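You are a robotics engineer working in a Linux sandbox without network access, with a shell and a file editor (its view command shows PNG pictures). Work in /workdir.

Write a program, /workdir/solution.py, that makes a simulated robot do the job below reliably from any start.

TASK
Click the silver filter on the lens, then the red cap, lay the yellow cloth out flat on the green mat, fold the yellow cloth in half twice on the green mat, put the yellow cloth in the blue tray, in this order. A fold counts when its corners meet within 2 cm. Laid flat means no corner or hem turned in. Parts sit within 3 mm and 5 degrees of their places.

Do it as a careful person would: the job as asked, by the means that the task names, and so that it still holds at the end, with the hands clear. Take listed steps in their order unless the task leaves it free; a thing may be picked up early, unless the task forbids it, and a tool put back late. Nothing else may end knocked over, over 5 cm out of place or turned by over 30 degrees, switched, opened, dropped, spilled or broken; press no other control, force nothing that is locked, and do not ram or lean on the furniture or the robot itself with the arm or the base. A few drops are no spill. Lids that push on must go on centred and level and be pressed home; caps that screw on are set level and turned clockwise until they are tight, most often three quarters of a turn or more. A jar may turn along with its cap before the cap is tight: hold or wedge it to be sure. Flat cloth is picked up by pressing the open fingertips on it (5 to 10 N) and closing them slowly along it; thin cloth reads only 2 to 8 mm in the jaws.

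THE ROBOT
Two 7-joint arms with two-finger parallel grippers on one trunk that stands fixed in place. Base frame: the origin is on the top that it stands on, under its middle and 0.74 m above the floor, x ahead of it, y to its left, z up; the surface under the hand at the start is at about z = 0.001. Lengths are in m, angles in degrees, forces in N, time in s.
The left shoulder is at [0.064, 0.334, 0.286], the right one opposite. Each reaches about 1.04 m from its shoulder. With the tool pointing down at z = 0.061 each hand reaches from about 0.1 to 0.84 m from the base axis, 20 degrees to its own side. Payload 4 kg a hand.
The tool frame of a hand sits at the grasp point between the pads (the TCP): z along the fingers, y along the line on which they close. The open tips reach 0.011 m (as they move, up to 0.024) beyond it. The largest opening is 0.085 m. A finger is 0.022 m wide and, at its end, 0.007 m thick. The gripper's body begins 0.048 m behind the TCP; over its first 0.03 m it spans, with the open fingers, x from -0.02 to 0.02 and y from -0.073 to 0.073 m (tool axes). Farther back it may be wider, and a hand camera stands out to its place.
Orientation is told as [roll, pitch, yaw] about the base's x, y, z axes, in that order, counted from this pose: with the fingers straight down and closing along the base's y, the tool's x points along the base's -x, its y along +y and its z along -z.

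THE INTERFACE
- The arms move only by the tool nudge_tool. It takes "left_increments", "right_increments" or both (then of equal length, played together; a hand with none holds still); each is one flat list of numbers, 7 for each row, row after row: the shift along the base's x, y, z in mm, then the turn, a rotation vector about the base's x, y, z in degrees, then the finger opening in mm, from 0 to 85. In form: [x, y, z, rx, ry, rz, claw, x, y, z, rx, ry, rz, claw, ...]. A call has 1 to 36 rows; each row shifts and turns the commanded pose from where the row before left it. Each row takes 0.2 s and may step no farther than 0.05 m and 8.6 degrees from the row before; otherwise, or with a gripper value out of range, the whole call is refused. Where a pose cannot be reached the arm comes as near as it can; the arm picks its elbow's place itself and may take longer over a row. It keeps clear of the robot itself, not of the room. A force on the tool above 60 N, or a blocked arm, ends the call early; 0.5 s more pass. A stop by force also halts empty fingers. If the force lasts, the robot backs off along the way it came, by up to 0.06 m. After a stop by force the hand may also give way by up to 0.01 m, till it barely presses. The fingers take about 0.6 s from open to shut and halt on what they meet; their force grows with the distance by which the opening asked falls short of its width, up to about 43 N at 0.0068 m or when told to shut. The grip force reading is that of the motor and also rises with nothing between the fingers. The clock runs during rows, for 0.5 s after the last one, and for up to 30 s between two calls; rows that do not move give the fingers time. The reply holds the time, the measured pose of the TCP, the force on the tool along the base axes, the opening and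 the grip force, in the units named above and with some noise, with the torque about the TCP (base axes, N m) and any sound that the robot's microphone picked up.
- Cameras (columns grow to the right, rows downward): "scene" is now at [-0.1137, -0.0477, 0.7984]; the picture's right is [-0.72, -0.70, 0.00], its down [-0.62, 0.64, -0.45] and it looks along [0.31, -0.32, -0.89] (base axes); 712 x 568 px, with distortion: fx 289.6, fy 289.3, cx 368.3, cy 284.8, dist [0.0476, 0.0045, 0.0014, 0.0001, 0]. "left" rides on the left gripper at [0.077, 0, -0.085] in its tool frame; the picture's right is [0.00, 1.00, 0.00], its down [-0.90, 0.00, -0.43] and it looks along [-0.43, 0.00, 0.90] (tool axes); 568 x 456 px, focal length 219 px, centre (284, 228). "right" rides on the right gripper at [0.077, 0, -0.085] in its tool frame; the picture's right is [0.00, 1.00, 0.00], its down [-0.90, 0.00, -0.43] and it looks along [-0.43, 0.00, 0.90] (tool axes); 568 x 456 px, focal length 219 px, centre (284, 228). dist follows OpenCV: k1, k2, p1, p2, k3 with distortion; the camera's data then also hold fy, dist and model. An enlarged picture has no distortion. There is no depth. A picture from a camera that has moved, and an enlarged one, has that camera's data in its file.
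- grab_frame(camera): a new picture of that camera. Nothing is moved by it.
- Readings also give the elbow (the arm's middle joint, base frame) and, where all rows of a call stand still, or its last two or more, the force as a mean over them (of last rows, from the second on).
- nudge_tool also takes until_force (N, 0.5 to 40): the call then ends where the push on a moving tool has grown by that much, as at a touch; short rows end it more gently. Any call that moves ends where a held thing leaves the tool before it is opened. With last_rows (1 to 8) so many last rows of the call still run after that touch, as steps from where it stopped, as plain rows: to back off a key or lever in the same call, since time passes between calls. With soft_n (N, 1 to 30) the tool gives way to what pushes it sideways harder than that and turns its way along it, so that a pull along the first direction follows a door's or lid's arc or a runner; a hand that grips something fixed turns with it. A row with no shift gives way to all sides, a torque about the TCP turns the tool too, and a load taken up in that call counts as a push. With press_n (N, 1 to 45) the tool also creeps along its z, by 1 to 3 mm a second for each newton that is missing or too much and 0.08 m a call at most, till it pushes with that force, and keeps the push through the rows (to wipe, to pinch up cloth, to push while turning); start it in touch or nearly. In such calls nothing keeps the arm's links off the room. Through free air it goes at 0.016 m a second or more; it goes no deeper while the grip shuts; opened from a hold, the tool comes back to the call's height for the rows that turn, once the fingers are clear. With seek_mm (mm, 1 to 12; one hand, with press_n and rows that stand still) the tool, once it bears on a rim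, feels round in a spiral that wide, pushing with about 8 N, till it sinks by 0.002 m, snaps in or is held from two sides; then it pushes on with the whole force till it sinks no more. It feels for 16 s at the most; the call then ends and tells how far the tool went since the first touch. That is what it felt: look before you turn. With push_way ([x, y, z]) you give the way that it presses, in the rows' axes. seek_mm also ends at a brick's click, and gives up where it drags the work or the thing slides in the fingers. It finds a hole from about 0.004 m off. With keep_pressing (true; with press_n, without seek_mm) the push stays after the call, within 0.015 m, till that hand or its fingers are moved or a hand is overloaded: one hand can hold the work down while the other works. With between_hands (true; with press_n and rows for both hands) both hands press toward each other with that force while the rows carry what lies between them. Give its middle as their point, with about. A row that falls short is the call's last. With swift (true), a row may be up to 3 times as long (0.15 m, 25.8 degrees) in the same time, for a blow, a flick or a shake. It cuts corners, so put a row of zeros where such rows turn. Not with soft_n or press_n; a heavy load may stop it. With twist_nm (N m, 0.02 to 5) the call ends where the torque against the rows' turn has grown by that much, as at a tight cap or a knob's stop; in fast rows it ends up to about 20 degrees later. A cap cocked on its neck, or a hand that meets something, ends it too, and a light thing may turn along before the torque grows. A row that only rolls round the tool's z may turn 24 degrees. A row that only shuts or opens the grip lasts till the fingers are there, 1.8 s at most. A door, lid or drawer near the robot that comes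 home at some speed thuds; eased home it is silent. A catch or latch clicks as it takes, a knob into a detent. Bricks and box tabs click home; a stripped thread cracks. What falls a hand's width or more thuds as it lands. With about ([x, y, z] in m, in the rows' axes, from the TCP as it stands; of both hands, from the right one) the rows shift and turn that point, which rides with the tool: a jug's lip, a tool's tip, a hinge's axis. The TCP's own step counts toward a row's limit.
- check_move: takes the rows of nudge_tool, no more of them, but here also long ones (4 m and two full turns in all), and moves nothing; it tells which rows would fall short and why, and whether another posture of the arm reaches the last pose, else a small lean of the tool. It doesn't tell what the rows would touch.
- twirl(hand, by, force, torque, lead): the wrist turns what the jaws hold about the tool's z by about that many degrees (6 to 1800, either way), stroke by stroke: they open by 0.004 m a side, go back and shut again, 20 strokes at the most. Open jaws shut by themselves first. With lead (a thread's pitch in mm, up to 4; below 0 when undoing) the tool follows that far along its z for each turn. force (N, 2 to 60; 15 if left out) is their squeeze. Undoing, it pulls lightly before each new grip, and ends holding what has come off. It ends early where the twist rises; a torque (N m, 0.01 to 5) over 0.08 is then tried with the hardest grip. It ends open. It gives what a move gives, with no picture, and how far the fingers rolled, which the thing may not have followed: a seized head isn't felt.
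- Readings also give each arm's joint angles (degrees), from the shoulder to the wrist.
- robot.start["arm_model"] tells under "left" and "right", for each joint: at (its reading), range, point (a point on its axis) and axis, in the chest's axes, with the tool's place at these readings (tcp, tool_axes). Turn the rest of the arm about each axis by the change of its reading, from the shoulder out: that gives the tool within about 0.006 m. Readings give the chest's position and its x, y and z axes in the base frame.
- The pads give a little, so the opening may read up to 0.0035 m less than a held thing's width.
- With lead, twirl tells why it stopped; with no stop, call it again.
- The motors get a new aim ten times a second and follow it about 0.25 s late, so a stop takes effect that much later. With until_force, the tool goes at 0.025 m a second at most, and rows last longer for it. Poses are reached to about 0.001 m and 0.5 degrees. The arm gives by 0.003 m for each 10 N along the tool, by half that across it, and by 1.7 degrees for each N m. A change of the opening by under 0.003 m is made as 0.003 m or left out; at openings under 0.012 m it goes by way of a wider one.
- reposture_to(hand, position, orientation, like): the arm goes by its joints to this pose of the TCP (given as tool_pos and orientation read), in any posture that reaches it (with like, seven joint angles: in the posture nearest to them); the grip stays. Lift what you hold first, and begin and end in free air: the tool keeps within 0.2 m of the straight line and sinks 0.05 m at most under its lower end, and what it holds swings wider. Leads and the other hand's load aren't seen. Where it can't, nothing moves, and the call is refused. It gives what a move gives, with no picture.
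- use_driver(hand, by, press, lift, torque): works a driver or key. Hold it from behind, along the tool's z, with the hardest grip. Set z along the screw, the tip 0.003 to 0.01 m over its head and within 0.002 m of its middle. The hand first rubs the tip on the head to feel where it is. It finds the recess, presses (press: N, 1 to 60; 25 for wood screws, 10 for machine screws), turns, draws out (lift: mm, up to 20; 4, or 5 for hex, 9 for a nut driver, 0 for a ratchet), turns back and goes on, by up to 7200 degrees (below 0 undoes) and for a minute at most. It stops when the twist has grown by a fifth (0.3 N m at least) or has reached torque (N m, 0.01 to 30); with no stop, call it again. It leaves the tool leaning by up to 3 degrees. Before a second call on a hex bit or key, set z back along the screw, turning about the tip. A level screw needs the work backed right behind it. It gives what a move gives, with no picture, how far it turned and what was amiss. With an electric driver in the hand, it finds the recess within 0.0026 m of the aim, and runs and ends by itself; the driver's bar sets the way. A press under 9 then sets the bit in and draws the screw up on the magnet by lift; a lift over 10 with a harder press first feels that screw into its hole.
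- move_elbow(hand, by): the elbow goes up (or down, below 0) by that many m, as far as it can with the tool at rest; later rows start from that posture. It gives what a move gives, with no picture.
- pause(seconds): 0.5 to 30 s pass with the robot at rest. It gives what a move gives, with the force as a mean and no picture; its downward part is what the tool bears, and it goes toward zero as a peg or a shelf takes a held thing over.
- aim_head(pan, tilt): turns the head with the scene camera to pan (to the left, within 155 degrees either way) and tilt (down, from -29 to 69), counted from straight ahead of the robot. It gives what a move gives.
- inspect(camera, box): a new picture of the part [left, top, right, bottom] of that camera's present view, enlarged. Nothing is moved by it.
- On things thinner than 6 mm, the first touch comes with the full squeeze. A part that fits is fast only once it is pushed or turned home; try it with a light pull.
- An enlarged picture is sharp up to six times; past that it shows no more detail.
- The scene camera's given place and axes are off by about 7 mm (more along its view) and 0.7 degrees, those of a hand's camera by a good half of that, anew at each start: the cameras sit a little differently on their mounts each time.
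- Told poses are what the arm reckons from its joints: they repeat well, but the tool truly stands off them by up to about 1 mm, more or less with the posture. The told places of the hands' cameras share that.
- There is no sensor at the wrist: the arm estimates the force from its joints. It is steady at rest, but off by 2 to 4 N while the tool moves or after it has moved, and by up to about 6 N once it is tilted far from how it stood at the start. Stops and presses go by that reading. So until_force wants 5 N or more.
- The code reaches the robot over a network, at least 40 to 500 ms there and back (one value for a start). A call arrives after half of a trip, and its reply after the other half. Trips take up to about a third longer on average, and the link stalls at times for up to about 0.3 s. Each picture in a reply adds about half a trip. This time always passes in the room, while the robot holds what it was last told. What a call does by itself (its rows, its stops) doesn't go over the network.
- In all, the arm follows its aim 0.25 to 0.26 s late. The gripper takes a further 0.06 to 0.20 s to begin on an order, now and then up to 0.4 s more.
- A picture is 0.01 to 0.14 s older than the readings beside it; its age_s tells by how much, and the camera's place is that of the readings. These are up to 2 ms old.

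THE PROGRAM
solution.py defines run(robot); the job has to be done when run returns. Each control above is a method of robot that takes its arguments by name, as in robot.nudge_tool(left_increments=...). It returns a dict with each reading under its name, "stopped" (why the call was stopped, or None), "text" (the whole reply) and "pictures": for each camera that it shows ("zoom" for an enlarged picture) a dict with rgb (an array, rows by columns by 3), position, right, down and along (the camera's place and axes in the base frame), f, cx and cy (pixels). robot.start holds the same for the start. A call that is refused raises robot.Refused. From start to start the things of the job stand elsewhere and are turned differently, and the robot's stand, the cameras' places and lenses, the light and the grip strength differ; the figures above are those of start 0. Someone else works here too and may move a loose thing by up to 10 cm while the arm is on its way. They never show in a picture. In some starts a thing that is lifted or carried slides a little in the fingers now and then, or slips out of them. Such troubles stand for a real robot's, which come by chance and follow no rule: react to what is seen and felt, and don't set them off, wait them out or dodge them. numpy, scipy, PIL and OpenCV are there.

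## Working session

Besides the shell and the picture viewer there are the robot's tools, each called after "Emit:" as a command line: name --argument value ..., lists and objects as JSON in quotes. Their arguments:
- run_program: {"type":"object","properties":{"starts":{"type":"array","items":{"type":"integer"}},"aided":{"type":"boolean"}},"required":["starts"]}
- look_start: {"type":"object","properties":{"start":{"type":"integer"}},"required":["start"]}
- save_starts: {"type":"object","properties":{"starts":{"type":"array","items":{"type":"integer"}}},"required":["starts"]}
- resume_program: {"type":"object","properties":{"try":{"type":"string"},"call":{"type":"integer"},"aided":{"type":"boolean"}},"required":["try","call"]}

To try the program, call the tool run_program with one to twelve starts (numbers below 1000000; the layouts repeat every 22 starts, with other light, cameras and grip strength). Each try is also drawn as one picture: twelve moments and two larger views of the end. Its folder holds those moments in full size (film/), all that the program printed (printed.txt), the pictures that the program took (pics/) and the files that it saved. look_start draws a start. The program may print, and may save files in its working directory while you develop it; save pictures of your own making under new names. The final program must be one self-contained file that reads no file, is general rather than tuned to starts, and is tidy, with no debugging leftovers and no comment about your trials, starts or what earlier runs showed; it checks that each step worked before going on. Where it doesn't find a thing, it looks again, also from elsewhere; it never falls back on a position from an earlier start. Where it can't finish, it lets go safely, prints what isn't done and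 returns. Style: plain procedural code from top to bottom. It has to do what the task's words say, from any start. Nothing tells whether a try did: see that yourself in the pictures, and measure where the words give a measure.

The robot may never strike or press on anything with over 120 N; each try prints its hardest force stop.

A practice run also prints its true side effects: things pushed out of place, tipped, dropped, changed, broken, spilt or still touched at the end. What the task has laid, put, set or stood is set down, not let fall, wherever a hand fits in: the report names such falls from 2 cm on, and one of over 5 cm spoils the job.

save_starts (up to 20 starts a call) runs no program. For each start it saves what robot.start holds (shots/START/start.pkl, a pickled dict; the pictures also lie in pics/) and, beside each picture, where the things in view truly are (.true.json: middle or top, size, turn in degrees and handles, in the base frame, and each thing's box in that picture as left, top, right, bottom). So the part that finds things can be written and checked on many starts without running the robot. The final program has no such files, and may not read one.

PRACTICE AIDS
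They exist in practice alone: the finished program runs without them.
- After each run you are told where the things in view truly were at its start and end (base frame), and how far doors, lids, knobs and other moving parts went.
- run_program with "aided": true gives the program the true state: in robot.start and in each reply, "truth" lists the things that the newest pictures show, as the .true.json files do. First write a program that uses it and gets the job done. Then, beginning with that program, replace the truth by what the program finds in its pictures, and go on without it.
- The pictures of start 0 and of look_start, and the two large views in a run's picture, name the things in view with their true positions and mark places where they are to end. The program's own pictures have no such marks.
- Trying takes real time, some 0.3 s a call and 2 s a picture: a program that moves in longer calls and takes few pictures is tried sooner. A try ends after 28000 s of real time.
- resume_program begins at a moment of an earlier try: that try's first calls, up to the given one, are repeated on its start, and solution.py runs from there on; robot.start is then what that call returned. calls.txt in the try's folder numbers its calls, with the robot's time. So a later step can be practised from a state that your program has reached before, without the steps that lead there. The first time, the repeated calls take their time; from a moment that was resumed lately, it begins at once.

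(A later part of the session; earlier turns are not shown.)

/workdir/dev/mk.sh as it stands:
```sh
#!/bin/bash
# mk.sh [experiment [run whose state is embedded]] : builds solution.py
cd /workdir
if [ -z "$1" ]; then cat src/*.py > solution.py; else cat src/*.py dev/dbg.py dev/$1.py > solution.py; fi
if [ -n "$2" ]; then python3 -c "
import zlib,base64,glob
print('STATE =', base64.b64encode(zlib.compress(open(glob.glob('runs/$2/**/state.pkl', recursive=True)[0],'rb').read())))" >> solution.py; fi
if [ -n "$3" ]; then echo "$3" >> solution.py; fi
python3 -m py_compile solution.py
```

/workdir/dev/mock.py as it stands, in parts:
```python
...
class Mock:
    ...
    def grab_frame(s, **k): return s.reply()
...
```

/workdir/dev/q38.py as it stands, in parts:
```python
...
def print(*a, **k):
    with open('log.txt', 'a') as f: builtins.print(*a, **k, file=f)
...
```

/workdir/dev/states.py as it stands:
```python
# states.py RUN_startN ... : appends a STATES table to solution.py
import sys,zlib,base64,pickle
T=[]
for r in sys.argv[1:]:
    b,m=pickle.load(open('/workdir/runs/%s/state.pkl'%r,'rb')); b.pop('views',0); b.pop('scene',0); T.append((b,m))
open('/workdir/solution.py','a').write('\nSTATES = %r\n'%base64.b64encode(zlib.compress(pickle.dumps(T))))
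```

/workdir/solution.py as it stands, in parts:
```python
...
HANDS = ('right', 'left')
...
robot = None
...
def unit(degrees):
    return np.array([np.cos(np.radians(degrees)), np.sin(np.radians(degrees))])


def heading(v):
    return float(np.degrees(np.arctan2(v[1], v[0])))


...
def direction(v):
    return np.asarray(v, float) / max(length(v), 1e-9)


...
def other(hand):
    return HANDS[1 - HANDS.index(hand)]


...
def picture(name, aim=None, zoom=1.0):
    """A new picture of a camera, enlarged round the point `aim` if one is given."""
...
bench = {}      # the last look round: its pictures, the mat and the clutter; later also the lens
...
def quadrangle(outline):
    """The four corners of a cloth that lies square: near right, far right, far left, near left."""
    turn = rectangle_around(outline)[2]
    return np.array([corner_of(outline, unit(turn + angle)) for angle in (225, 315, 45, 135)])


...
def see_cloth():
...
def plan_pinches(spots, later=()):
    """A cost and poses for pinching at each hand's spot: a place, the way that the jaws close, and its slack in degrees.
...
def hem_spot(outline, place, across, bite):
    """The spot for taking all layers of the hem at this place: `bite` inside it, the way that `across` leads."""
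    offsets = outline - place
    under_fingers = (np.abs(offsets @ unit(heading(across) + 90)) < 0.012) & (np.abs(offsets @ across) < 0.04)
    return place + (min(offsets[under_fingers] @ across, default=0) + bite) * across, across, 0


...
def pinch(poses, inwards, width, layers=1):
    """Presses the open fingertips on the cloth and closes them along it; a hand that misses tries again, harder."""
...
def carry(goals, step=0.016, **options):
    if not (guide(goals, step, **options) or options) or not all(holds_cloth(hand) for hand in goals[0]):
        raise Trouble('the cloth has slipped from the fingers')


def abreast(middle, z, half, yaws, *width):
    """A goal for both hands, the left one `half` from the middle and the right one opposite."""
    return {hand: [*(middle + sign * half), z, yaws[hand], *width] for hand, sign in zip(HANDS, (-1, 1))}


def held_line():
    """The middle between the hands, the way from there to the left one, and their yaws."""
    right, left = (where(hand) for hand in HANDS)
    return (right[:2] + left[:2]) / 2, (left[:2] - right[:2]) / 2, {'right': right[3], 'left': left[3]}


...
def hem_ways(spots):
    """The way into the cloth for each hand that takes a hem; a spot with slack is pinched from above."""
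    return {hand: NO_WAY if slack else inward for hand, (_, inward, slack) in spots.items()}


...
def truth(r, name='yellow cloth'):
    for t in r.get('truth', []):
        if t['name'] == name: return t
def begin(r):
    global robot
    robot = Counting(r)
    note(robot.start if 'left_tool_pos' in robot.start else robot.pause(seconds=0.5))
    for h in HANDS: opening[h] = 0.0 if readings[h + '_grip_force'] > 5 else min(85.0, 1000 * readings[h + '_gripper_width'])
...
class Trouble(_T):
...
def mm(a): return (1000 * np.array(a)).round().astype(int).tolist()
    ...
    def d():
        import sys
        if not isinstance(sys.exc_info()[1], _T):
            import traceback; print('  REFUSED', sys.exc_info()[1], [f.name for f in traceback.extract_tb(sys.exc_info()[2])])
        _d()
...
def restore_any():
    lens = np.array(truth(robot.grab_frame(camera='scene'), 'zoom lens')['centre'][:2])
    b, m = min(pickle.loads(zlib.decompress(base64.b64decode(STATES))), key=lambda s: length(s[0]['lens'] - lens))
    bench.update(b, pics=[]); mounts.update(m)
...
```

```bash
cd /workdir; cat src/d_cloth_vision.py src/f_main.py; cat dev/q40.py; cat dev/dbg.py
```

```text
# ---------------------------------------------------------------- seeing the cloth and the tray

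SIDE = 0.35
CELL = 0.001
TRAY_FLOOR_Z, TRAY_RIM_Z = 0.004, 0.028


def top_view(pics, middle, half, z):
    """A map of the level z, each cell from the picture that looks down on it most steeply."""
    points = grid(middle, half, CELL, z)
    slants = [np.where(in_view(pic, points), np.linalg.norm(points[..., :2] - pic['position'][:2], axis=2), np.inf)
              for pic in pics]
    views = np.array([sample(pic, points) for pic in pics])
    view = np.take_along_axis(views, np.argmin(slants, axis=0)[None, ..., None], axis=0)[0]
    return points, view * np.isfinite(np.min(slants, axis=0))[..., None]


def cloth_outline(pics, middle, z=0.004):
    """Points along the edge of the cloth, a millimetre apart and anticlockwise, or None."""
    points, view = top_view(pics, middle, 0.55, z)
    on_wood = np.minimum(*(outside(bench[name], points[..., :2]) for name in ('mat', 'tray'))) > 0
    glare = on_wood & (view[..., 2] > 0.62 * view[..., 1])
    mask = cv2.morphologyEx(cleaned(is_yellow(view) & ~glare, 3), cv2.MORPH_CLOSE, np.ones((5, 5), np.uint8))
    contours = cv2.findContours(mask, cv2.RETR_EXTERNAL, cv2.CHAIN_APPROX_NONE)[0]
    contour = max(contours, key=cv2.contourArea, default=None)
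    if contour is None or cv2.contourArea(contour) * CELL ** 2 < 0.004:
        return None
    edge = points[contour[::-1, 0, 1], contour[::-1, 0, 0], :2]
    run = np.concatenate([[0], np.cumsum(np.linalg.norm(np.diff(edge, axis=0), axis=1))])
    return np.column_stack([np.interp(np.arange(0, run[-1], 0.001), run, values) for values in edge.T])


def area_of(outline):
    """As a share of the whole cloth."""
    return cv2.contourArea(np.float32(outline)) / SIDE ** 2


def bends(outline, reach):
    """At each point of the outline: the heading into the cloth and the angle, between points `reach` mm to each side."""
    ahead, behind = (np.degrees(np.arctan2(*(np.roll(outline, shift, axis=0) - outline).T[::-1])) for shift in (-reach, reach))
    angles = (behind - ahead) % 360
    return ahead + angles / 2, angles


def is_smooth(corner, way):
    """Whether the last look at the cloth shows no fold or wrinkle just inside this corner; `way` is its heading."""
    a, b = np.mgrid[0.012:0.066:CELL, 0.012:0.066:CELL][..., None]
    points = np.dstack([corner + a * unit(way - 45) + b * unit(way + 45), np.full_like(a, 0.004)])
    pic = min(bench['views'], key=lambda pic: length(pic['position'][:2] - corner) - in_view(pic, points).all())
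    shade = np.log(cv2.GaussianBlur(sum(channels(sample(pic, points))[:2]), (0, 0), 2))
    return np.percentile(np.hypot(*np.gradient(shade)), 93) < 0.01


def tips_of(outline):
    """The outline's pointed places, each with the way into the cloth, its angle and whether it is a clean corner.

    A square tip may also be a fold's end, unless it is smooth or lies at the far side of a cloth that is well open."""
    (ways, angles), (wide_ways, wide_angles) = bends(outline, 30), bends(outline, 75)
    sharpest = np.min([np.roll(angles, shift) for shift in range(-20, 21)], axis=0)
    square = (np.abs(angles - 92) < 22) & (np.abs(wide_angles - 92) < 20) & (np.abs(wrapped(ways - wide_ways)) < 12)
    far = (area_of(outline) > 0.7) & (outline[:, 0] > outline[:, 0].mean() + 0.06)
    return [(outline[i], unit(wide_ways[i] if square[i] else ways[i]), angles[i],
             square[i] and (far[i] or is_smooth(outline[i], wide_ways[i])))
            for i in np.nonzero((angles == sharpest) & (angles < 140))[0]]


def corner_of(outline, outward):
    return outline[np.argmax(outline @ outward)]


def quadrangle(outline):
    """The four corners of a cloth that lies square: near right, far right, far left, near left."""
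    turn = rectangle_around(outline)[2]
    return np.array([corner_of(outline, unit(turn + angle)) for angle in (225, 315, 45, 135)])


def look_down(x, y):
    """A picture of the bench round this place, taken from the side of the robot's middle."""
    side = 1 if y < 0.15 else -1
    y += 0.12 * side
    hand = 'left' if y > 0 else 'right'
    park(other(hand))
    return overhead(hand, (x, y), 180 - 90 * side)


def see_cloth():
    lane = bench['lane']
    bench['scene'] = picture('scene')
    pics = bench['views'] = [look_down(0.3, lane + y) for y in (0.05, -0.18)]
    outline = cloth_outline(pics, (0.3, lane))
    if outline is None or outline[:, 1].max() > lane + 0.22:
        pics.append(look_down(0.3, lane + 0.26))
    if outline is None or outline[:, 1].min() < lane - 0.3:
        pics.append(look_down(0.3, lane - 0.4))
    outline = cloth_outline(pics, (0.3, lane)) if len(pics) > 2 else outline
    if outline is None:
        raise Trouble('the cloth is not in view')
    return outline


def cloth_has_moved():
    """Whether, since the last look at the cloth, it has both left some of the mat and covered some."""
    before, now = bench['scene']['rgb'], picture('scene')['rgb']
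    return min(cleaned(is_yellow(a) & is_green(b) & ~is_yellow(b), 3).sum() for a, b in ((before, now), (now, before))) > 45


def see_corner(hand, near, outward, within):
    """The cloth's corner that points this way, as the hand's camera sees it from where it is, and whether it is whole."""
    outline = cloth_outline([picture(hand, [*near, 0], 1.5)], near)
    if outline is not None:
        gaps = np.linalg.norm(outline - near, axis=1)
        if gaps.min() < within:
            corner = corner_of(outline[gaps < within + 0.02], outward)
            if length(corner - near) < within:
                return corner, is_whole(outline, corner, heading(outward) - 45)
    raise Trouble('the cloth is not where it should be')


def is_whole(outline, corner, turn):
    """Whether this corner is pointed, with nothing missing along its two hems; `turn` is the heading of either."""
    gaps = np.linalg.norm(outline - corner, axis=1)
    nearby = outline[gaps < 0.05] - corner
    missing = sum(min((nearby @ unit(turn + angle + side)).max() for side in (0, 180)) for angle in (0, 90))
    return missing < 0.024 and bends(outline, 14)[1][gaps < 0.012].min() < 127


def lies_flat(outline, least):
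    corners = quadrangle(outline)
    sides = np.linalg.norm(corners - np.roll(corners, 1, axis=0), axis=1)
    return (area_of(outline) > least and sides.min() > SIDE - 0.026 and outside(bench['mat'], outline).max() < 0.006
            and all(is_whole(outline, corner, rectangle_around(outline)[2]) for corner in corners))


def lies_folded(outline, times):
    """Whether the outline is that of the cloth in two or four even layers."""
    corners = quadrangle(outline)
    sides = np.linalg.norm(corners - np.roll(corners, -1, axis=0), axis=1)
    wanted = np.tile([SIDE / 2, SIDE / times], 2)
    return np.abs(sides - wanted).max() < 0.018 and abs(area_of(outline) * 2 ** times - 1.02) < 0.1


def tray_in(pics, near, within):
    """The rectangle of the tray's rim, or None."""
    points = grid(near, within, 0.002, TRAY_RIM_Z)
    blue = largest_part(cleaned(np.any([is_blue(sample(pic, points)) for pic in pics], axis=0), 3))
    tray = rectangle_around(points[blue > 0][:, :2]) if blue.sum() > 1500 else None
    return tray if tray is not None and 0.2 < tray[3:].min() and tray[3:].max() < 0.32 else None


def find_tray():
    """Where the tray stands, roughly; it is sought beside the mat too."""
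    mat = bench['mat']
    tray = tray_in(bench['pics'], mat[:2], 0.75)
    for side in (-1, 1):
        if tray is None:
            tray = tray_in([look_down(0.28, mat[1] + side * 0.4)], mat[:2], 0.75)
    if tray is None:
        raise Trouble('the blue tray is not in view')
    return tray


def see_tray():
    """The tray, from right above it, and that picture."""
    for _ in range(3):
        near = bench['tray'][:2]
        pic = look_down(max(near[0], 0.24), near[1])
        tray = tray_in([pic], near, 0.3)
        bench['tray'] = find_tray() if tray is None else tray
        if tray is not None and length(tray[:2] - near) < 0.04:
            return tray, pic
    raise Trouble('the blue tray is not in view')


# ---------------------------------------------------------------- the job

def fit_part(name):
    shunned = []
    for tries_left in reversed(range(7)):
        try:
            return click_on(name, shunned)
        except (Trouble, robot.Refused):
            if not tries_left:
                raise
            for hand in HANDS:
                rise(hand)
            survey()


def put_cloth_away(left_to_do):
    """Looks at the cloth and does what comes next, till it lies folded in the tray."""
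    bench['tray'] = find_tray()
    choose_workplace()
    folds, laid_out = 0, False       # what the cloth should have had done to it by now
    spent, tangled = [], 0
    for round_ in range(24):
        try:
            outline = see_cloth()
            if folds == 2 and lies_folded(outline, 2):
                left_to_do[:] = STEPS[4:]
                into_tray(outline)
                if lies_in_tray():
                    return
            elif folds and lies_folded(outline, 1):
                folds = 2
                fold_again(outline)
            elif lies_flat(outline, 0.975 - 0.004 * round_):
                left_to_do[:], folds, laid_out = STEPS[3:], 1, False
                fold_once(outline)
            else:
                left_to_do[:], folds = STEPS[2:], 0
                tangled = tangled + 1 if area_of(outline) < 0.4 else 0
                laid_out = untwist(outline) if tangled % 4 == 2 else open_further(outline, spent, laid_out, round_ % 3 == 0)
        except (Trouble, robot.Refused):
            laid_out = False
            put_cloth_down()
    raise Trouble('too many tries with the cloth')


STEPS = ['click the filter on the lens', 'click the cap on', 'lay the cloth flat', 'fold the cloth twice',
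         'put the cloth in the tray']


def run(the_robot):
    global robot
    robot = the_robot
    note(robot.start)
    opening.update(dict.fromkeys(HANDS, 85))
    left_to_do = list(STEPS)
    try:
        survey()
        for name in ('filter', 'cap'):
            fit_part(name)
            left_to_do.pop(0)
        put_cloth_away(left_to_do)
    except (Trouble, robot.Refused) as trouble:
        print(f'Stopped, as {trouble}. Not done: {"; ".join(left_to_do)}.')
    for hand in HANDS:
        rise(hand)
def rel(tag):
    t = truth(robot.grab_frame(camera='scene'))
    if not t: return print(tag, None)
    E = np.array(t['own_corners'])[IDX]
    print(tag.ljust(8), ' '.join('%d,%d,%d' % tuple(mm(p)) for p in E), '| hand', ' '.join('%d,%d,%d/%d,%d' % (*mm(where(h)[:3]), *where(h)[4:]) for h in HANDS), [round(1e4 * readings[h + '_gripper_width']) for h in HANDS])
def order_corners():
    global IDX, WAY
    C = np.array(truth(robot.grab_frame(camera='scene'))['own_corners']); WAY = np.array([0, np.sign(bench['tray'][1] - bench['lane'])])
    k = np.argsort(-C[:, :2] @ WAY); a = sorted(k[:2], key=lambda i: C[i, 2]); other_end = lambda i: [j for j in k[2:] if (j - i) % 2][0]
    IDX = [a[1], a[0], other_end(a[0]), other_end(a[1])]
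def fold_again(outline):
    corners = quadrangle(outline)
    held = dict(zip(HANDS, corners[[3, 2] if bench['tray'][1] < bench['lane'] else [1, 0]]))
    along = {hand: direction(held[other(hand)] - held[hand]) for hand in HANDS}
    way = unit(heading(along['right']) + 90)
    spots = {hand: hem_spot(outline, held[hand] + 0.028 * along[hand], -way, 0.046) for hand in HANDS}
    cost, poses = plan_pinches(spots)
    print('cost', cost, [rp(p) for p in poses.values()])
    pinch(poses, hem_ways(spots), 54, 2); rel('pinched')
    middle, half, yaws = held_line()
    home = middle + 0.046 * way
    def track(steps):
        return [abreast(home + ahead / 1000 * way, z / 1000, half, yaws) for ahead, z in steps]
    carry(track([(-80, 30)])); rel('check'); [picture(h, [*held[h], 0], 1.5) for h in HANDS]
    carry(track([(-100, 200), (30, 345)]), 0.02); rel('hanging'); scene_zoom([*home, 0.1], 2.5)
    for s in [(-60, 285), (-170, 235), (-245, 170), (-215, 135), (-160, 110)]:
        carry(track([s])); rel(str(s).replace(' ', ''))
    ends = {hand: held[hand] - 0.02 * way for hand in HANDS}
    def between(ends): return sum(ends[hand] + 0.028 * along[hand] for hand in HANDS) / 2
    for within, step in ((0.05, (-80, 60)), (0.03, (-50, 28))):
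        try: ends = {hand: see_corner(hand, ends[hand], way - along[hand], within)[0] for hand in HANDS}
        except Trouble: pass
        print('ends', [mm(e) for e in ends.values()])
        half = direction(ends['left'] - ends['right']) * length(half)
        home = between(ends)
        carry(track([step]))
    carry(track([(-40, 16)])); rel('landed'); [picture(h, where(h)[:3], 2) for h in HANDS]
    let_go(dict.fromkeys(HANDS, -way), 58, lift=0.025); rel('released')
    half += 0.008 * direction(half)
    guide([abreast(home - 0.018 * way, z / 1000, half, yaws, 6) for z in (35, 35, 35, 16, 5, 5, 40)], 0.006); rel('patted'); [picture(h, [*ends[h], 0], 2) for h in HANDS]
    clear_hands()
def into_tray(outline):
    tray = see_tray()[0]
    hand = 'right'
    tip, *beside = quadrangle(outline)[[0, 1, 3] if tray[1] < bench['lane'] else [3, 2, 0]]
    inward = direction(sum(direction(corner - tip) for corner in beside))
    place = tip + 0.024 * inward
    goals = drag_track(place, -inward, tray, hand)
    cost, poses = plan_pinches({hand: (place, unit(heading(inward) + 90), 0)}, goals[2::4] + goals[-1:])
    print('cost', cost)
    pinch(poses, {hand: NO_WAY}, 85); rel('pinched')
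    yaw = where(hand)[3]
    carry([{hand: [*goal[hand][:3], yaw + goal[hand][3]]} for goal in goals], 0.02); rel('down')
    x, y, _, yaw = where(hand)[:4]
    steps = [(3, 0), (3, 12), (3, 30), (50, 30), (50, 6), (50, 6), (50, 6), (5, 6), (60, 6)]
    guide([{hand: [x, y, TRAY_FLOOR_Z + z / 1000, yaw, width]} for z, width in steps], 0.009)
def run(r):
    begin(r); restore_any()
    outline = see_cloth(); order_corners(); rel('strip')
    fold_again(outline)
    outline = see_cloth(); rel('square'); print(area_of(outline), mm(quadrangle(outline)))
    into_tray(outline); print(lies_in_tray()); rel('end')

np.set_printoptions(precision=4, suppress=True, linewidth=200)
_play = play
def play(rows, **options):
    ok = _play(rows, **options)
    extra = [l for l in readings['text'].split('\n') if not l.startswith(('time', 'left_', 'right_', 'chest', 'head', 'left joints', 'right joints'))]
    if [e for e in extra if not e.startswith("stops so")] and 'as much as was asked' not in extra[0]: print('   !', readings['time'], str([e for e in extra if not e.startswith("stops so")])[:200])
    return ok
def say(h, tag=''):
    r = readings
    print(tag, 't', r['time'], h, where(h), 'F', r[h + '_force'], 'w', r[h + '_gripper_width'], r[h + '_grip_force'], 'q', r[h + '_joint angles'])
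def truth(r, name='yellow cloth'):
    for t in r.get('truth', []):
        if t['name'] == name: return t
def begin(r):
    global robot
    robot = Counting(r)
    note(robot.start if 'left_tool_pos' in robot.start else robot.pause(seconds=0.5))
    for h in HANDS: opening[h] = 0.0 if readings[h + '_grip_force'] > 5 else min(85.0, 1000 * readings[h + '_gripper_width'])
def trace(name, show=None):
    f = globals()[name]
    def w(*a, **k):
        r = f(*a, **k)
        print('  %.0f' % readings.get('time', 0), name, show(r, *a, **k) if show else r)
        return r
    globals()[name] = w
def tc(tag=''):
    t = truth(robot.grab_frame(camera='scene'))
    if t: print('  TRUE', tag, t['own_corners'], t['lies_open'], t['top_z'])
def rp(p): return [round(float(v), 3) for v in p[:3]] + [round(float(v)) for v in p[3:]]
def hs(): return [(rp(where(h)), readings[h + '_gripper_width'], readings[h + '_grip_force']) for h in HANDS]
def quick_survey():
    pics = [dict(robot.start['pictures'][n], name=n) for n in ('scene', 'left', 'right')]
    park('left'); pics += [overhead('right', (0.3, -0.25), 90)]
    bench.update(mat=calibrate(pics, rough_mat(pics)), clutter=clutter(pics), pics=pics)
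    bench['lens'] = np.array(truth(robot.start, 'zoom lens')['centre'][:2])
import pickle, zlib, base64
def save_state():
    pickle.dump(({k: v for k, v in bench.items() if k not in ('pics', 'views', 'scene')}, mounts), open('state.pkl', 'wb'))
def restore():
    b, m = pickle.loads(zlib.decompress(base64.b64decode(STATE)))
    bench.update(b, pics=[]); mounts.update(m)
def scene_zoom(p, mag=2.5):
    P = dict(robot.grab_frame(camera='scene')['pictures']['scene'], name='scene') if 'SC' not in globals() else SC
    globals()['SC'] = P
    u = to_pixels(P, np.array(p, float)); s = np.array([712, 568]) / mag
    c = np.clip(u - s / 2, 0, [712, 568] - s)
    t = truth(robot.inspect(camera='scene', box=[int(v) for v in (*c, *(c + s))]))
    if t: print('  TRUE', t['own_corners'], t['lies_open'], t['top_z'])
_T = Trouble
class Trouble(_T):
    def __init__(s, m):
        super().__init__(m); print('  TROUBLE %.0f' % readings.get('time', 0), m, str(hs()).replace(' ', ''))
def mm(a): return (1000 * np.array(a)).round().astype(int).tolist()
def watch_cloth(limit=99):
    n = [0]
    def sc(O):
        t = truth(robot.grab_frame(camera='scene')); save_state()
        Q = quadrangle(O); n[0] += 1
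        out = 'a%.3f' % area_of(O), mm(np.linalg.norm(Q - np.roll(Q, -1, 0), axis=1)), t and (t['lies_open'], mm(t['own_corners']))
        out = str(out).replace(' ', '').replace("'", '')
        if n[0] > limit: print('  see_cloth', out); raise KeyError
        return '#%d ' % CALLS[0] + out
    trace('see_cloth', lambda r: sc(r))
    _p = pinch
    def p(poses, *a):
        import sys
        f = sys._getframe(1); nm = f.f_code.co_name
        if nm == 'lay_along': nm = 'lay_out' if f.f_locals['track'][0][1] == 0.3 else 'draw_open'
        if nm.startswith('fold'): nm = 'fold'
        print('   ', nm, str([(*mm(q[:2]), *rp(q)[3:]) for q in poses.values()]).replace(' ', ''), ''.join('h' if np.any(v) else 'f' for v in a[0].values()) if nm in ('draw_open', 'untwist') else '', end=' ')
        _p(poses, *a); print([round(1e4 * readings[h + '_gripper_width']) for h in poses])
    globals()['pinch'] = p
    _l = let_go
    def l(inw, width=46, lift=0.08, **o):
        if lift == 0.02: print('miss', list(inw), end=' ')
        _l(inw, width, lift, **o)
    globals()['let_go'] = l
    _d = put_cloth_down
    def d():
        import sys
        if not isinstance(sys.exc_info()[1], _T):
            import traceback; print('  REFUSED', sys.exc_info()[1], [f.name for f in traceback.extract_tb(sys.exc_info()[2])])
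        _d()
    globals()['put_cloth_down'] = d
CALLS = [0]
class Counting:
    def __init__(s, r): s.r = r; s.start = r.start; s.Refused = r.Refused
    def __getattr__(s, n):
        def f(**k):
            out = getattr(s.r, n)(**k); CALLS[0] += 1
            return out
        return f
def tcs(tag=''):
    t = truth(robot.grab_frame(camera='scene'))
    print('  TRUE', tag, t and str(mm(t['own_corners'])).replace(' ', ''), t and t['lies_open'])
def restore_any():
    lens = np.array(truth(robot.grab_frame(camera='scene'), 'zoom lens')['centre'][:2])
    b, m = min(pickle.loads(zlib.decompress(base64.b64decode(STATES))), key=lambda s: length(s[0]['lens'] - lens))
    bench.update(b, pics=[]); mounts.update(m)
```

```bash
cd /workdir; cat src/c_parts.py; ls runs | tail -5; cat runs/114_start10/printed.txt; cat dev/v.py
```

```text
# ---------------------------------------------------------------- finding the lens, the filter and the cap

SIZE = {'lens': (0.023, 0.066), 'filter': (0.025, 0.022), 'cap': (0.025, 0.014)}      # radius, height
RIMS = {      # radius, depth under the top, and the arc that shows well, counted from the side away from the camera
    'lens': [(0.0212, 0, -90, 90)],
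    'filter': [(0.0185, 0, -180, 180), (0.0213, 0, -70, 70)],
    'cap': [(0.025, 0, -104, 104), (0.025, 0.014, 112, 248)]}


def likeness(name, pic, places, top):
    """From 0 to 1: how well this picture shows the part at each of the places, with its top at this height."""
    radius, height = SIZE[name]
    around = np.array([unit(angle) for angle in range(0, 360, 30)])
    far = (places - pic['position'][:2]) @ around.T > 0

    def ring(size, z):
        points = np.dstack([places[:, None] + size * around, np.broadcast_to(z, far.shape)])
        return sample(pic, points)
    outline = np.where(far, top, 0.0)
    outer, inner = ring(radius + 0.009, outline), ring(radius - 0.008, np.where(far, top, top - height))
    light = np.median(outer.sum(axis=2), axis=1)[:, None]
    if name == 'cap':
        score = is_red(inner).mean(axis=1) * (1 - is_red(outer).mean(axis=1))
    elif name == 'lens':
        glass = ring(0.011, top).astype(float)
        tint = np.minimum(0.5 + (glass[..., 2] > 1.1 * glass[..., 0]).mean(axis=1), 1)
        score = (inner.sum(axis=2) < 0.5 * light).mean(axis=1) * tint * is_bare(outer).mean(axis=1)
    else:
        glass, rim = ring(0.011, top).astype(float), ring(radius - 0.003, top).astype(float)
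        silver = (rim[..., 2] > 0.62 * rim[..., 0]) & (rim.sum(axis=2) > 0.85 * light) & ~is_green(rim)
        score = (glass.sum(axis=2) < 0.7 * light).mean(axis=1) * silver.mean(axis=1) * is_bare(outer).mean(axis=1)
    return score * in_view(pic, np.column_stack([places, np.full(len(places), top)]))


def find_part(name, pics, near=(0.2, -0.1), within=0.6, top=None):
    """The place where the pictures show the part, or None."""
    top = SIZE[name][1] if top is None else top
    points = grid(near, within, 0.0025, top)
    blobs = 0
    for pic in pics:
        view = sample(pic, points)
        odd = np.float32(is_red(view) if name == 'cap' else ~is_bare(view) | (view.sum(axis=2) < 260))
        blobs += (cv2.blur(odd, (11, 11)) > 0.6) & (cv2.blur(odd, (41, 41)) < 0.65) & in_view(pic, points)
    places = points[blobs >= min(2, len(pics))][:32000, :2]
    if len(places) == 0:
        return None
    score = np.sort([likeness(name, pic, places, top) for pic in pics], axis=0)[-3:].mean(axis=0)
    best = (score > 0.9 * score.max()) & (np.linalg.norm(places - places[np.argmax(score)], axis=1) < 0.015)
    return places[best].mean(axis=0) if score.max() > 0.55 else None


def rim_centre(name, pic, near):
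    """The exact middle of a part's top, near this point, or None; the rim's size tells how far away it is."""
    cell, half = 0.00025, 0.04
    view = cv2.GaussianBlur(np.sqrt(sample(pic, grid(near, half, cell, near[2])).astype(np.float32)), (0, 0), 1.6)
    slopes = np.gradient(view, axis=(1, 0))
    camera = camera_pose(pic)[0]
    away = near - camera
    rim = np.array([[*unit(heading(away) + angle), radius, depth]
                    for radius, depth, first, last in RIMS[name] for angle in np.arange(first + 2, last, 4)])
    outward = rim[:, :2]
    marks = (away[:2] + rim[:, 2:3] * outward) * away[2] / (away[2] - rim[:, 3:]) - away[:2]

    best = np.array([0.0, 0.0, 1.0])      # shift along x and y, and scale
    for steps, step in (((16, 16, 4), (6e-4, 6e-4, 0.02)), ((4, 4, 5), (2e-4, 2e-4, 0.005)), ((3, 3, 4), (6e-5, 6e-5, 0.0012))):
        tries = best + np.mgrid[[slice(-n, n + 1) for n in steps]].reshape(3, -1).T * step
        cells = np.float32((tries[:, None, :2] + tries[:, None, 2:] * marks + half) / cell)
        across = sum(cv2.remap(slope, cells, None, cv2.INTER_CUBIC) * part[:, None] for slope, part in zip(slopes, outward.T))
        edges = np.linalg.norm(across, axis=2)
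        pick = np.argmax(np.sqrt(edges).mean(axis=1))
        best = tries[pick]
    if np.mean(edges[pick] > 0.15) < 0.75:
        return None
    return camera + (near + [best[0], best[1], 0] - camera) / best[2]


# ---------------------------------------------------------------- keeping clear

HAND_BALLS = np.array([      # x, y, z from the fingertips in the tool's axes, and radius
    [0, 0.04, -0.018, 0.012], [0, -0.04, -0.018, 0.012], [0, 0.046, -0.048, 0.014], [0, -0.046, -0.048, 0.014],
    [0, 0.052, -0.09, 0.02], [0, -0.052, -0.09, 0.02], [0, 0, -0.105, 0.036], [0, 0, -0.15, 0.042],
    [0, 0, -0.2, 0.046], [0, 0, -0.26, 0.046], [0, 0, -0.33, 0.048],
    [0.078, 0, -0.125, 0.028], [0.045, 0, -0.2, 0.045], [-0.034, 0, -0.128, 0.028]])


def column(bottom, top, radius):
    around = radius * np.array([[*unit(angle), 0] for angle in range(0, 360, 15)])
    return np.vstack([middle + around for middle in np.linspace(bottom, top, int(length(np.subtract(top, bottom)) / 0.01) + 1)])


def robot_surfaces():
    """Points on the camera mast and on the arms' feet."""
    plate = np.mgrid[-0.11:0.075:20j, -0.026:0.026:6j, 0.087:0.107:3j].reshape(3, -1).T
    feet = [column([*foot, 0], [*foot, 0.33], 0.048) for foot in FOOT.values()]
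    return np.vstack([column([0, 0, 0], [0, 0, 0.045], 0.052), column([0, 0, 0.05], [0, 0, 0.08], 0.04), plate,
                      column([0, 0, 0.11], [-0.1, 0, 0.75], 0.022), *feet])


def clutter(pics):
    """Points that may be filled by things on the bench: no picture sees the bare bench through them."""
    ground = grid((0.25, 0), 1.0, 0.01, 0)
    filled, found = ground[..., 0] > 0.02, []
    for z in np.arange(0.015, 0.14, 0.02):
        points = ground + z * UP
        filled &= ~np.any([is_bare(sample(pic, points)) & in_view(pic, points) for pic in pics], axis=0)
        found.append(points[filled])
    return np.vstack(found)


def strains(poses, obstacles):
    """For the hands' poses: numbers that grow as joints near their limits, and arms near obstacles or each other."""
    balls, found = [], []
    for hand, pose in poses.items():
        shoulder, elbow, wrist, excess = arm_points(hand, pose)
        outer = np.vstack([np.column_stack([pose[:3] + HAND_BALLS[:, :3] @ tool_axes(pose).T, HAND_BALLS[:, 3]]),
                           np.linspace([*wrist, 0.046], [*elbow, 0.05], 6)])
        gaps = obstacles.query(outer[:, :3], distance_upper_bound=0.1)[0] - outer[:, 3]
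        found += [excess, np.maximum(1 - gaps / 0.03, 0) ** 1.5]
        balls.append(np.vstack([outer, np.linspace([*elbow, 0.05], [*shoulder, 0.05], 7)[1:]]))
    if len(balls) == 2:
        a, b = balls
        gaps = np.linalg.norm(a[:, None, :3] - b[:, :3], axis=2) - a[:, 3:] - b[:, 3]
        found.append(np.maximum(1 - gaps.min(axis=1) / 0.045, 0) ** 1.5)
    return np.concatenate(found)


def crowding(hand, poses, obstacles):
    return sum(np.sum(strains({hand: pose}, obstacles) ** 2) for pose in poses)


def eased(wanted, before, obstacles):
    """The wanted poses, leant and turned no more than the joints and the room ask, and close to the poses before."""
    def with_change(change):
        return {hand: wanted[hand] + [0, 0, 0, *part] for hand, part in zip(wanted, change.reshape(-1, 3))}

    start = np.concatenate([[0, *(before[hand] - wanted[hand])[4:]] for hand in wanted])

    def errors(step):
        return np.concatenate([(start + step) / 25, step / 40, strains(with_change(start + step), obstacles)])
    return with_change(start + least_squares(errors, 0 * start, x_scale=10, xtol=1e-3, ftol=1e-3, max_nfev=30).x)


# ---------------------------------------------------------------- looking round

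bench = {}      # the last look round: its pictures, the mat and the clutter; later also the lens
PARKED = {'right': np.array([0.36, -0.45, 0.3, 180, 0, 0]), 'left': np.array([0.33, 0.28, 0.33, 90, 0, 0])}


def set_opening(hand, width):
    move({hand: [gripping(where(hand), width)]})


def rise(hand, z=0.18):
    """Straight up, if the hand is lower than z."""
    pose = where(hand)
    if pose[2] < z - 0.005:
        move({hand: [at_height(pose, z)]})


def park(hand):
    rise(hand)
    if length(where(hand)[:3] - PARKED[hand][:3]) > 0.02:
        swing(hand, PARKED[hand])


def overhead(hand, place, yaw, z=0.3):
    """A picture of the open hand's camera, looking almost straight down on this place."""
    rise(hand)
    if opening[hand] < 85:
        set_opening(hand, 85)
    swing(hand, wound(hand, [*place, z, yaw, *(-20 * unit(yaw))]))
    return picture(hand)


def survey():
    """Looks over the whole bench with all three cameras."""
    park('left')
    pics = [overhead('right', (0.3, y), yaw) for y, yaw in ((-0.1, 90), (-0.42, 90), (-0.42, 270), (-0.12, 270))]
    park('right')
    pics.append(picture('scene'))
    pics += [overhead('left', (0.3, y), yaw, 0.27) for y, yaw in ((-0.18, 90), (-0.18, 180), (-0.03, 250))]
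    park('left')
    mat = rough_mat(pics)
    if mat is None:
        raise Trouble('the green mat is not in view')
    bench.update(mat=calibrate(pics, mat), clutter=clutter(pics), pics=pics)


# ---------------------------------------------------------------- clicking the parts on

STACK_TOP = {'lens': 0.066, 'filter': 0.078, 'cap': 0.082}      # height of the lens with the parts on it
BELOW = {'filter': 'lens', 'cap': 'filter'}
JAWS = 68


def backed_off(pose, back, aside=0.0):
    """The pose drawn back along the fingers and, by `aside`, away from the camera's side."""
    axes = tool_axes(pose)
    return pose - [*(back * axes[:, 2] + aside * axes[:, 0]), 0, 0, 0]


def placed(pose, place):
    return np.array([*place[:2], *pose[2:]])


def plan_carry(part, lens, shunned):
    """The hand, and its poses at the part and on the lens, that keep best clear; both lean alike, so the part stays level.

    `part` and `lens` are the fingertips' places; `shunned` lists yaws at which the hand did not get down to the part."""
    cap = find_part('cap', bench['pics'])
    points = np.vstack([bench['clutter'], column([*lens[:2], 0], lens + 0.01 * UP, 0.025)]
                       + ([] if cap is None else [column([*cap, 0], [*cap, SIZE['cap'][1]], 0.025)]))

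    def obstacles(place):
        return cKDTree(np.vstack([robot_surfaces(), points[np.linalg.norm(points[:, :2] - place[:2], axis=1) > 0.04]]))

    def options(hand, place, lean, aside, tree):
        tip = place + 0.011 * abs(np.sin(np.radians(lean))) * UP
        poses = [wound(hand, [*tip, yaw, *(lean * unit(yaw))]) for yaw in range(0, 360, 15)]
        costs = [crowding(hand, [pose, backed_off(pose, 0.08, aside), at_height(pose, 0.18)], tree) for pose in poses]
        return [(cost, pose) for cost, pose in zip(costs, poses) if cost < 4]

    at_part, at_lens = obstacles(part), obstacles(lens)
    plans = []
    for hand in HANDS:
        for lean in range(-20, 21, 4):
            puts = options(hand, lens, lean, 0.03, at_lens)
            for pick_cost, pick in options(hand, part, lean, 0.0, at_part):
                pick_cost += 3 * sum(abs(unit(pick[3]) @ unit(yaw)) > 0.85 for yaw in shunned)
                for put_cost, put in puts:
                    twist = abs(put[3] - azimuth(hand, put) - pick[3] + azimuth(hand, pick))
                    cost = pick_cost + put_cost + (lean / 20) ** 2 + (twist / 150) ** 2 + 0.15 * (hand == 'left')
                    plans.append((cost, hand, pick, put))
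    plans = sorted(plans, key=lambda plan: plan[0])[:60]
    on_the_way = [cost + crowding(hand, np.linspace(at_height(pick, 0.14), at_height(put, 0.14), 6)[1:-1], at_lens)
                  for cost, hand, pick, put in plans]
    if min(on_the_way, default=np.inf) > 8:
        raise Trouble('the part is out of reach')
    return plans[np.argmin(on_the_way)][1:]


def press_down(hand, force, rows):
    """Presses straight down for a while; tells whether something snapped in."""
    play({hand: [[0, 0, 0, 0, 0, 0, opening[hand]]] * rows}, press_n=force, push_way=[0, 0, -1])
    return 'snap' in readings['text']


def look_at(name, hand, near):
    return rim_centre(name, picture(hand, near, 3), np.array(near))


def holds_part(hand):
    return 0.042 < readings[hand + '_gripper_width'] < 0.056


def lower_gently(hand, pose):
    move({hand: [shifted(pose, z=0.03)]})
    move({hand: [pose]}, step=0.005, until_force=10)


def locate_parts(name):
    """The middles of the tops of this part and of the one that it goes on, from the last look round."""
    below, pics = BELOW[name], bench['pics']
    lens = bench['lens'] if 'lens' in bench else find_part(below, pics, top=STACK_TOP[below])
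    part = find_part(name, pics)
    if part is not None and lens is not None:
        return np.append(part, SIZE[name][1] + MAT_Z * (outside(bench['mat'], part) < 0)), np.append(lens, STACK_TOP[below])
    part = find_part(name, pics, top=STACK_TOP[name] + 0.003)
    if part is None:
        raise Trouble(f'the {name} or the lens is not in view')
    return np.append(part, STACK_TOP[name] + 0.003), np.append(part, STACK_TOP[below])


def click_on(name, shunned):
    height = SIZE[name][1] - 0.001
    part, lens = locate_parts(name)
    bench.pop('lens', None)
    hand, pick, put = plan_carry(part - height * UP, np.append(lens[:2], STACK_TOP[name] - height), shunned)
    park(other(hand))
    rise(hand)
    swing(hand, at_height(pick, 0.18))

    move({hand: [gripping(backed_off(pick, 0.08), JAWS)]})
    part = look_at(name, hand, part)
    if part is None:
        raise Trouble(f'the {name} is no longer where it was')
    pick = placed(pick, part)
    lower_gently(hand, pick)
    set_opening(hand, 0)
    grip_to_top = part[2] - where(hand)[2]
    if not holds_part(hand):
        if where(hand)[2] > pick[2] + 0.006:
            shunned.append(pick[3])
        set_opening(hand, JAWS)
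        raise Trouble(f'the fingers missed the {name}')

    over = backed_off(put, 0.08, 0.03)
    move({hand: [at_height(pick, 0.14), at_height(over, 0.14), over]}, step=0.025)
    held = look_at(name, hand, where(hand)[:3] + grip_to_top * UP) if holds_part(hand) else None
    lens = look_at(BELOW[name], hand, lens)
    if held is None or lens is None:
        if holds_part(hand):
            move({hand: [at_height(over, 0.14), at_height(pick, 0.14)]}, step=0.025)
            lower_gently(hand, shifted(pick, z=-0.001))
        set_opening(hand, JAWS)
        raise Trouble(f'the {name} has slipped or the lens has moved')
    put = shifted(where(hand), (lens - held)[:2], lens[2] - held[2] + SIZE[name][1])
    move({hand: [shifted(put, z=0.025), shifted(put, z=0.004)]}, step=0.015)
    snapped = press_down(hand, 24, 10)
    set_opening(hand, JAWS)

    put = placed(at_height(put, STACK_TOP[name]), lens)
    for presses in range(5):
        move({hand: [backed_off(put, 0.07)]})
        top = look_at(name, hand, put[:3])
        if top is None or length((top - lens)[:2]) > 0.0035:
            raise Trouble(f'the {name} is not centred on the lens')
        if snapped:
            bench['lens'] = top[:2]
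            return
        if presses == 4:
            raise Trouble(f'the {name} has not clicked home')
        low_corner = 0.008 * np.clip(put[4:] @ unit(put[3]) / 3, -1, 1) * unit(put[3])
        move({hand: [gripping(shifted(placed(put, top), low_corner, z), 36) for z in (0.04, 0.012)]})
        snapped = press_down(hand, 32, 12) or abs(where(hand)[2] - STACK_TOP[name]) < 0.003
        move({hand: [gripping(shifted(put, z=0.02), 36), gripping(shifted(put, z=0.03), JAWS)]})
112_start4
112_start6
112_start8
113_start10
114_start10
strip    475,-513,4 474,-512,3 473,-162,3 479,-167,3 | hand 300,-390,300/0,-19 331,280,329/0,0 [851, 67]
cost 3.7829405529773674 [[0.328, -0.194, 0.002, 354, 6, -1], [0.446, -0.202, 0.002, 174, 0, 0]]
pinched  472,-512,5 472,-512,3 470,-201,4 477,-196,10 | hand 330,-191,4/5,-5 448,-203,3/0,-5 [83, 80]
check    472,-512,5 472,-512,3 463,-233,19 471,-230,25 | hand 325,-228,26/7,-2 442,-236,23/-6,0 [67, 70]
hanging  485,-139,16 482,-134,12 476,-124,341 485,-123,347 | hand 337,-115,345/8,1 456,-128,345/-4,-6 [67, 70]
  TRUE [[0.482, -0.126, 0.012], [0.485, -0.139, 0.016], [0.485, -0.123, 0.346], [0.476, -0.124, 0.341]] 0.05 0.363
(-60,285) 485,-153,5 480,-125,3 467,-213,281 475,-211,288 | hand 328,-206,284/9,2 446,-217,284/-2,-10 [67, 70]
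(-170,235) 485,-165,8 480,-146,4 456,-325,233 464,-323,237 | hand 317,-315,235/8,1 436,-327,235/1,-19 [67, 48]
(-245,170) 486,-177,9 482,-159,7 449,-399,167 457,-397,172 | hand 311,-390,170/9,-8 429,-400,171/2,-25 [67, 48]
(-215,135) 486,-177,9 482,-159,7 452,-370,131 460,-368,135 | hand 313,-359,134/9,-7 432,-372,135/0,-21 [67, 48]
(-160,110) 486,-177,10 482,-159,7 456,-314,105 465,-313,109 | hand 320,-305,110/9,-2 437,-316,109/-3,-13 [67, 48]
ends [[310, -157], [478, -155]]
ends [[310, -158], [478, -155]]
landed   486,-176,9 482,-158,6 469,-193,12 478,-193,16 | hand 331,-198,16/9,2 450,-196,17/-2,-3 [67, 48]
released 487,-177,7 482,-159,4 469,-182,7 476,-178,12 | hand 333,-168,37/7,1 452,-166,36/-5,-1 [579, 579]
patted   487,-176,6 482,-159,3 469,-179,7 477,-180,8 | hand 326,-176,40/5,1 459,-173,40/-2,-2 [58, 51]
square   487,-176,6 482,-159,3 469,-179,7 477,-180,8 | hand 300,-390,300/0,-19 330,280,330/0,0 [851, 51]
0.2780778535260292 [[295, -327], [480, -344], [485, -158], [308, -156]]
cost 0.0013843624136127253
pinched  484,-181,8 480,-163,6 468,-183,7 476,-184,9 | hand 316,-312,3/0,0 330,280,330/0,0 [48, 51]
down     209,-677,10 201,-661,8 192,-684,9 198,-687,10 | hand 70,-847,8/0,0 330,280,330/0,0 [45, 51]
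True
end      209,-677,9 201,-661,8 192,-685,9 197,-687,12 | hand 240,-657,300/0,-19 330,280,330/0,0 [851, 51]
# v.py RUN cols scale n1 n2 ... | 'zoom' : sheet of the program's pictures
import sys,glob,cv2,numpy as np,os
run,cols,s=sys.argv[1],int(sys.argv[2]),float(sys.argv[3]); ims=[]
fs=sorted(glob.glob(f'/workdir/runs/{run}/pics/*.png'))
sel=[]
for a in sys.argv[4:]:
    if a.isdigit(): sel+=[f for f in fs if int(os.path.basename(f).split('_')[0])==int(a)]
    else:
        k,*r=a.split(':'); L=[f for f in fs if k in os.path.basename(f)]; sel+=L[slice(*[int(x) if x else None for x in r])] if r else L
for f in sel:
    v=cv2.resize(cv2.imread(f),(int(568*s),int(456*s)),interpolation=cv2.INTER_AREA); cv2.putText(v,os.path.basename(f)[:-4],(3,14),0,0.45,(255,255,255)); ims.append(v)
while len(ims)%cols: ims.append(0*ims[0])
cv2.imwrite('/workdir/my/m.png',np.vstack([np.hstack(ims[i:i+cols]) for i in range(0,len(ims),cols)]))
```

```bash
cd /workdir; ls runs/114_start10/pics | tail -45 | tr '\n' ' '; python3 dev/v.py 114_start10 4 0.7 zoom:-12:
```

```text
156_scene.png 158_scene.json 158_scene.png 159_zoom.json 159_zoom.png 160_zoom.json 160_zoom.png 162_zoom.json 162_zoom.png 163_zoom.json 163_zoom.png 166_scene.json 166_scene.png 167_zoom.json 167_zoom.png 168_zoom.json 168_zoom.png 171_scene.json 171_scene.png 173_scene.json 173_scene.png 174_zoom.json 174_zoom.png 175_zoom.json 175_zoom.png 177_scene.json 177_scene.png 182_right.json 182_right.png 184_right.json 184_right.png 185_scene.json 185_scene.png 187_right.json 187_right.png 190_scene.json 190_scene.png 193_scene.json 193_scene.png 196_scene.json 196_scene.png 201_right.json 201_right.png 202_scene.json 202_scene.png 
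```

View /workdir/my/m.png

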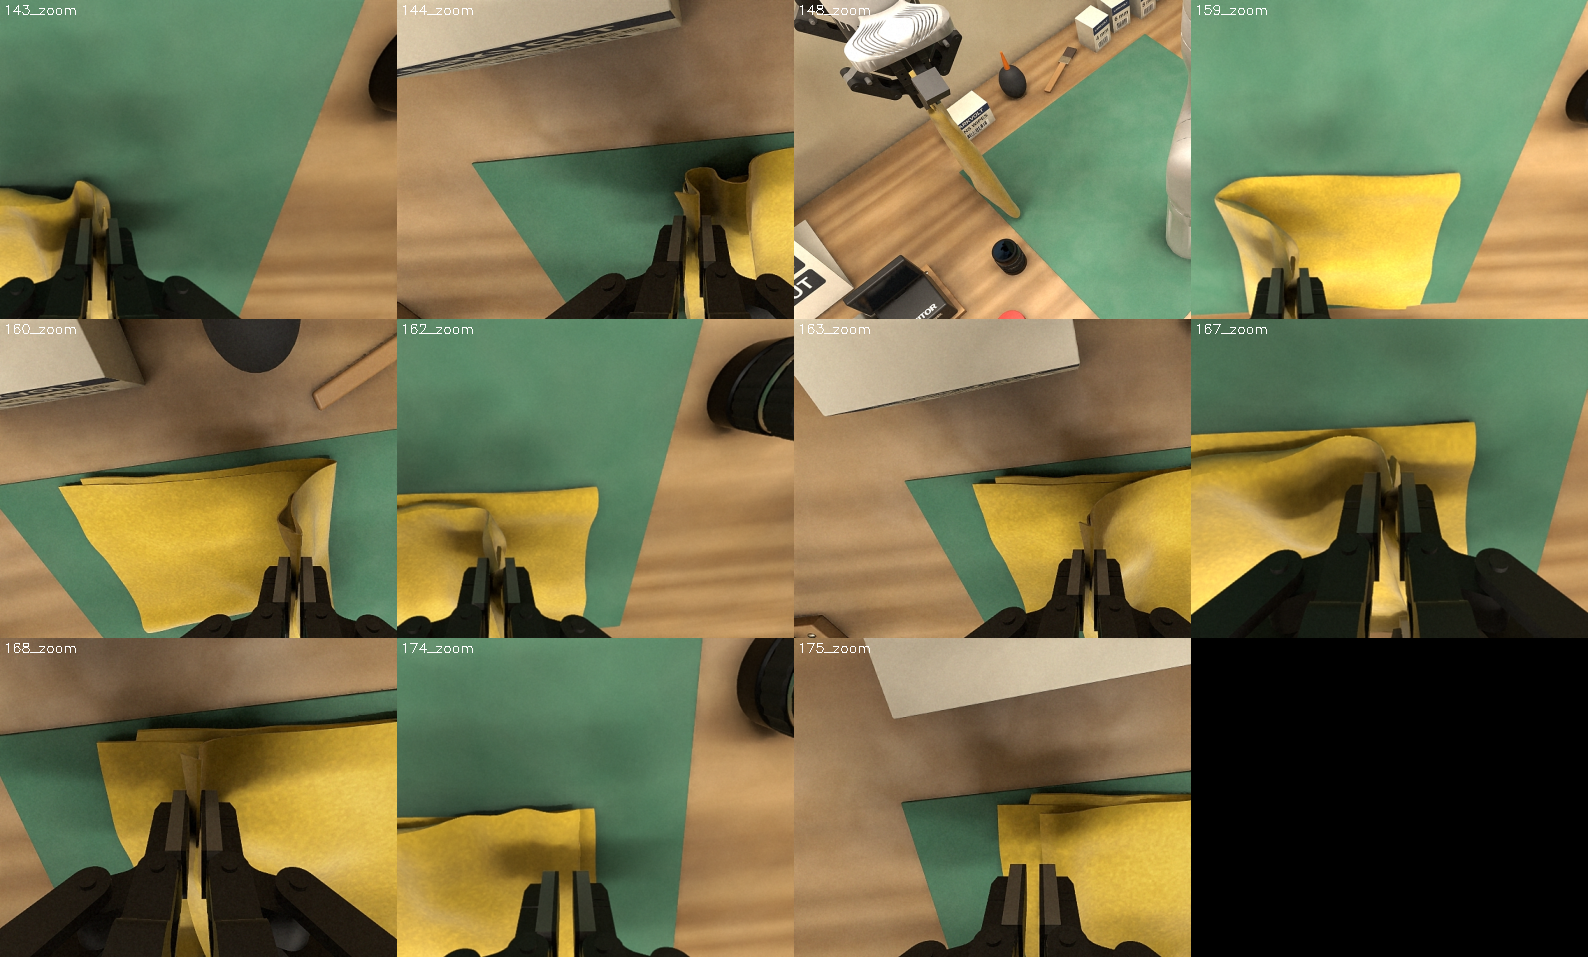

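```bash
cd /workdir; cat > dev/q41.py <<'EOF'
def free(tag):
    t = truth(robot.grab_frame(camera='scene'))
    if not t: return print(tag, None, end=' ')
    E = np.array(t['own_corners'])[IDX]
    print('%s:%d,%d|%d,%d(%d)' % (tag, *mm(E[0, 1:]), *mm(E[1, 1:]), 1000 * (E[1, 1] - E[0, 1])), end=' ')
def order_corners():
    global IDX, WAY
    C = np.array(truth(robot.grab_frame(camera='scene'))['own_corners']); WAY = np.array([0, np.sign(bench['tray'][1] - bench['lane'])])
    k = np.argsort(-C[:, :2] @ WAY); a = sorted(k[:2], key=lambda i: C[i, 2]); other_end = lambda i: [j for j in k[2:] if (j - i) % 2][0]
    IDX = [a[1], a[0], other_end(a[0]), other_end(a[1])]
TRACKS = [([(-60,322),(-150,278),(-245,190)], 0.016),
          ([(30,330),(-40,325),(-100,300),(-180,245),(-245,170)], 0.016),
          ([(30,290),(-60,247),(-203,170),(-245,165)], 0.016),
          ([(-60,285),(-40,318),(-100,305),(-180,245),(-245,170)], 0.016),
          ([(-60,285),(-170,235),(-245,170)], 0.048),
          ([(-60,285),(-170,235),(-245,170)], 0.016),
          ([(-60,285),(-170,235),(-130,290),(-245,170)], 0.016),
          ([(-120,310),(-245,190)], 0.048)]
def run(r):
    begin(r); restore_any()
    outline = see_cloth(); order_corners(); free('strip'); print()
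    corners = quadrangle(outline)
    held = dict(zip(HANDS, corners[[3, 2] if bench['tray'][1] < bench['lane'] else [1, 0]]))
    along = {hand: direction(held[other(hand)] - held[hand]) for hand in HANDS}
    way = unit(heading(along['right']) + 90)
    spots = {hand: hem_spot(outline, held[hand] + 0.028 * along[hand], -way, 0.046) for hand in HANDS}
    cost, poses = plan_pinches(spots)
    pinch(poses, hem_ways(spots), 54, 2)
    middle, half, yaws = held_line()
    home = middle + 0.046 * way
    def track(steps):
        return [abreast(home + ahead / 1000 * way, z / 1000, half, yaws) for ahead, z in steps]
    carry(track([(-80, 30)]))
    for steps, step in TRACKS:
        carry(track([(-100, 250), (-60, 345), (30, 345)]), 0.02); free('hang')
        if step > 0.02: carry(track(steps), step); free('end')
        else:
            for i, s in enumerate(steps):
                carry(track([s]), step); free('%d,%d' % s)
                if i == 0: picture('left', [*(home + [0.07, 0.02]), 0.02], 3)
        carry(track([(-160, 110)])); free('back'); print()
        picture('left', [*(home + [0.07, -0.05]), 0], 1.5)
EOF
dev/mk.sh q41; python3 dev/states.py 108_start10 108_start6; tail -c 200 solution.py
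```

```text
d/+kNf/e0ffuTpF//uf/mLn/2//sK//42v/tRXf+ff+/j7f89P/rGv/vIv/uAn/uKf/YmvGPI3/0Z/0n/mv/72v/rP/uCf+OrqH//ln/yJv/+PfvE//tV/8A/+rp/9+S9+7dt/4S/9yd/1h7/44S/8wv/5B774uS/+gT/+D/23f8d/9fPvc/u5X/zOT//u/w9fLr5r'
```

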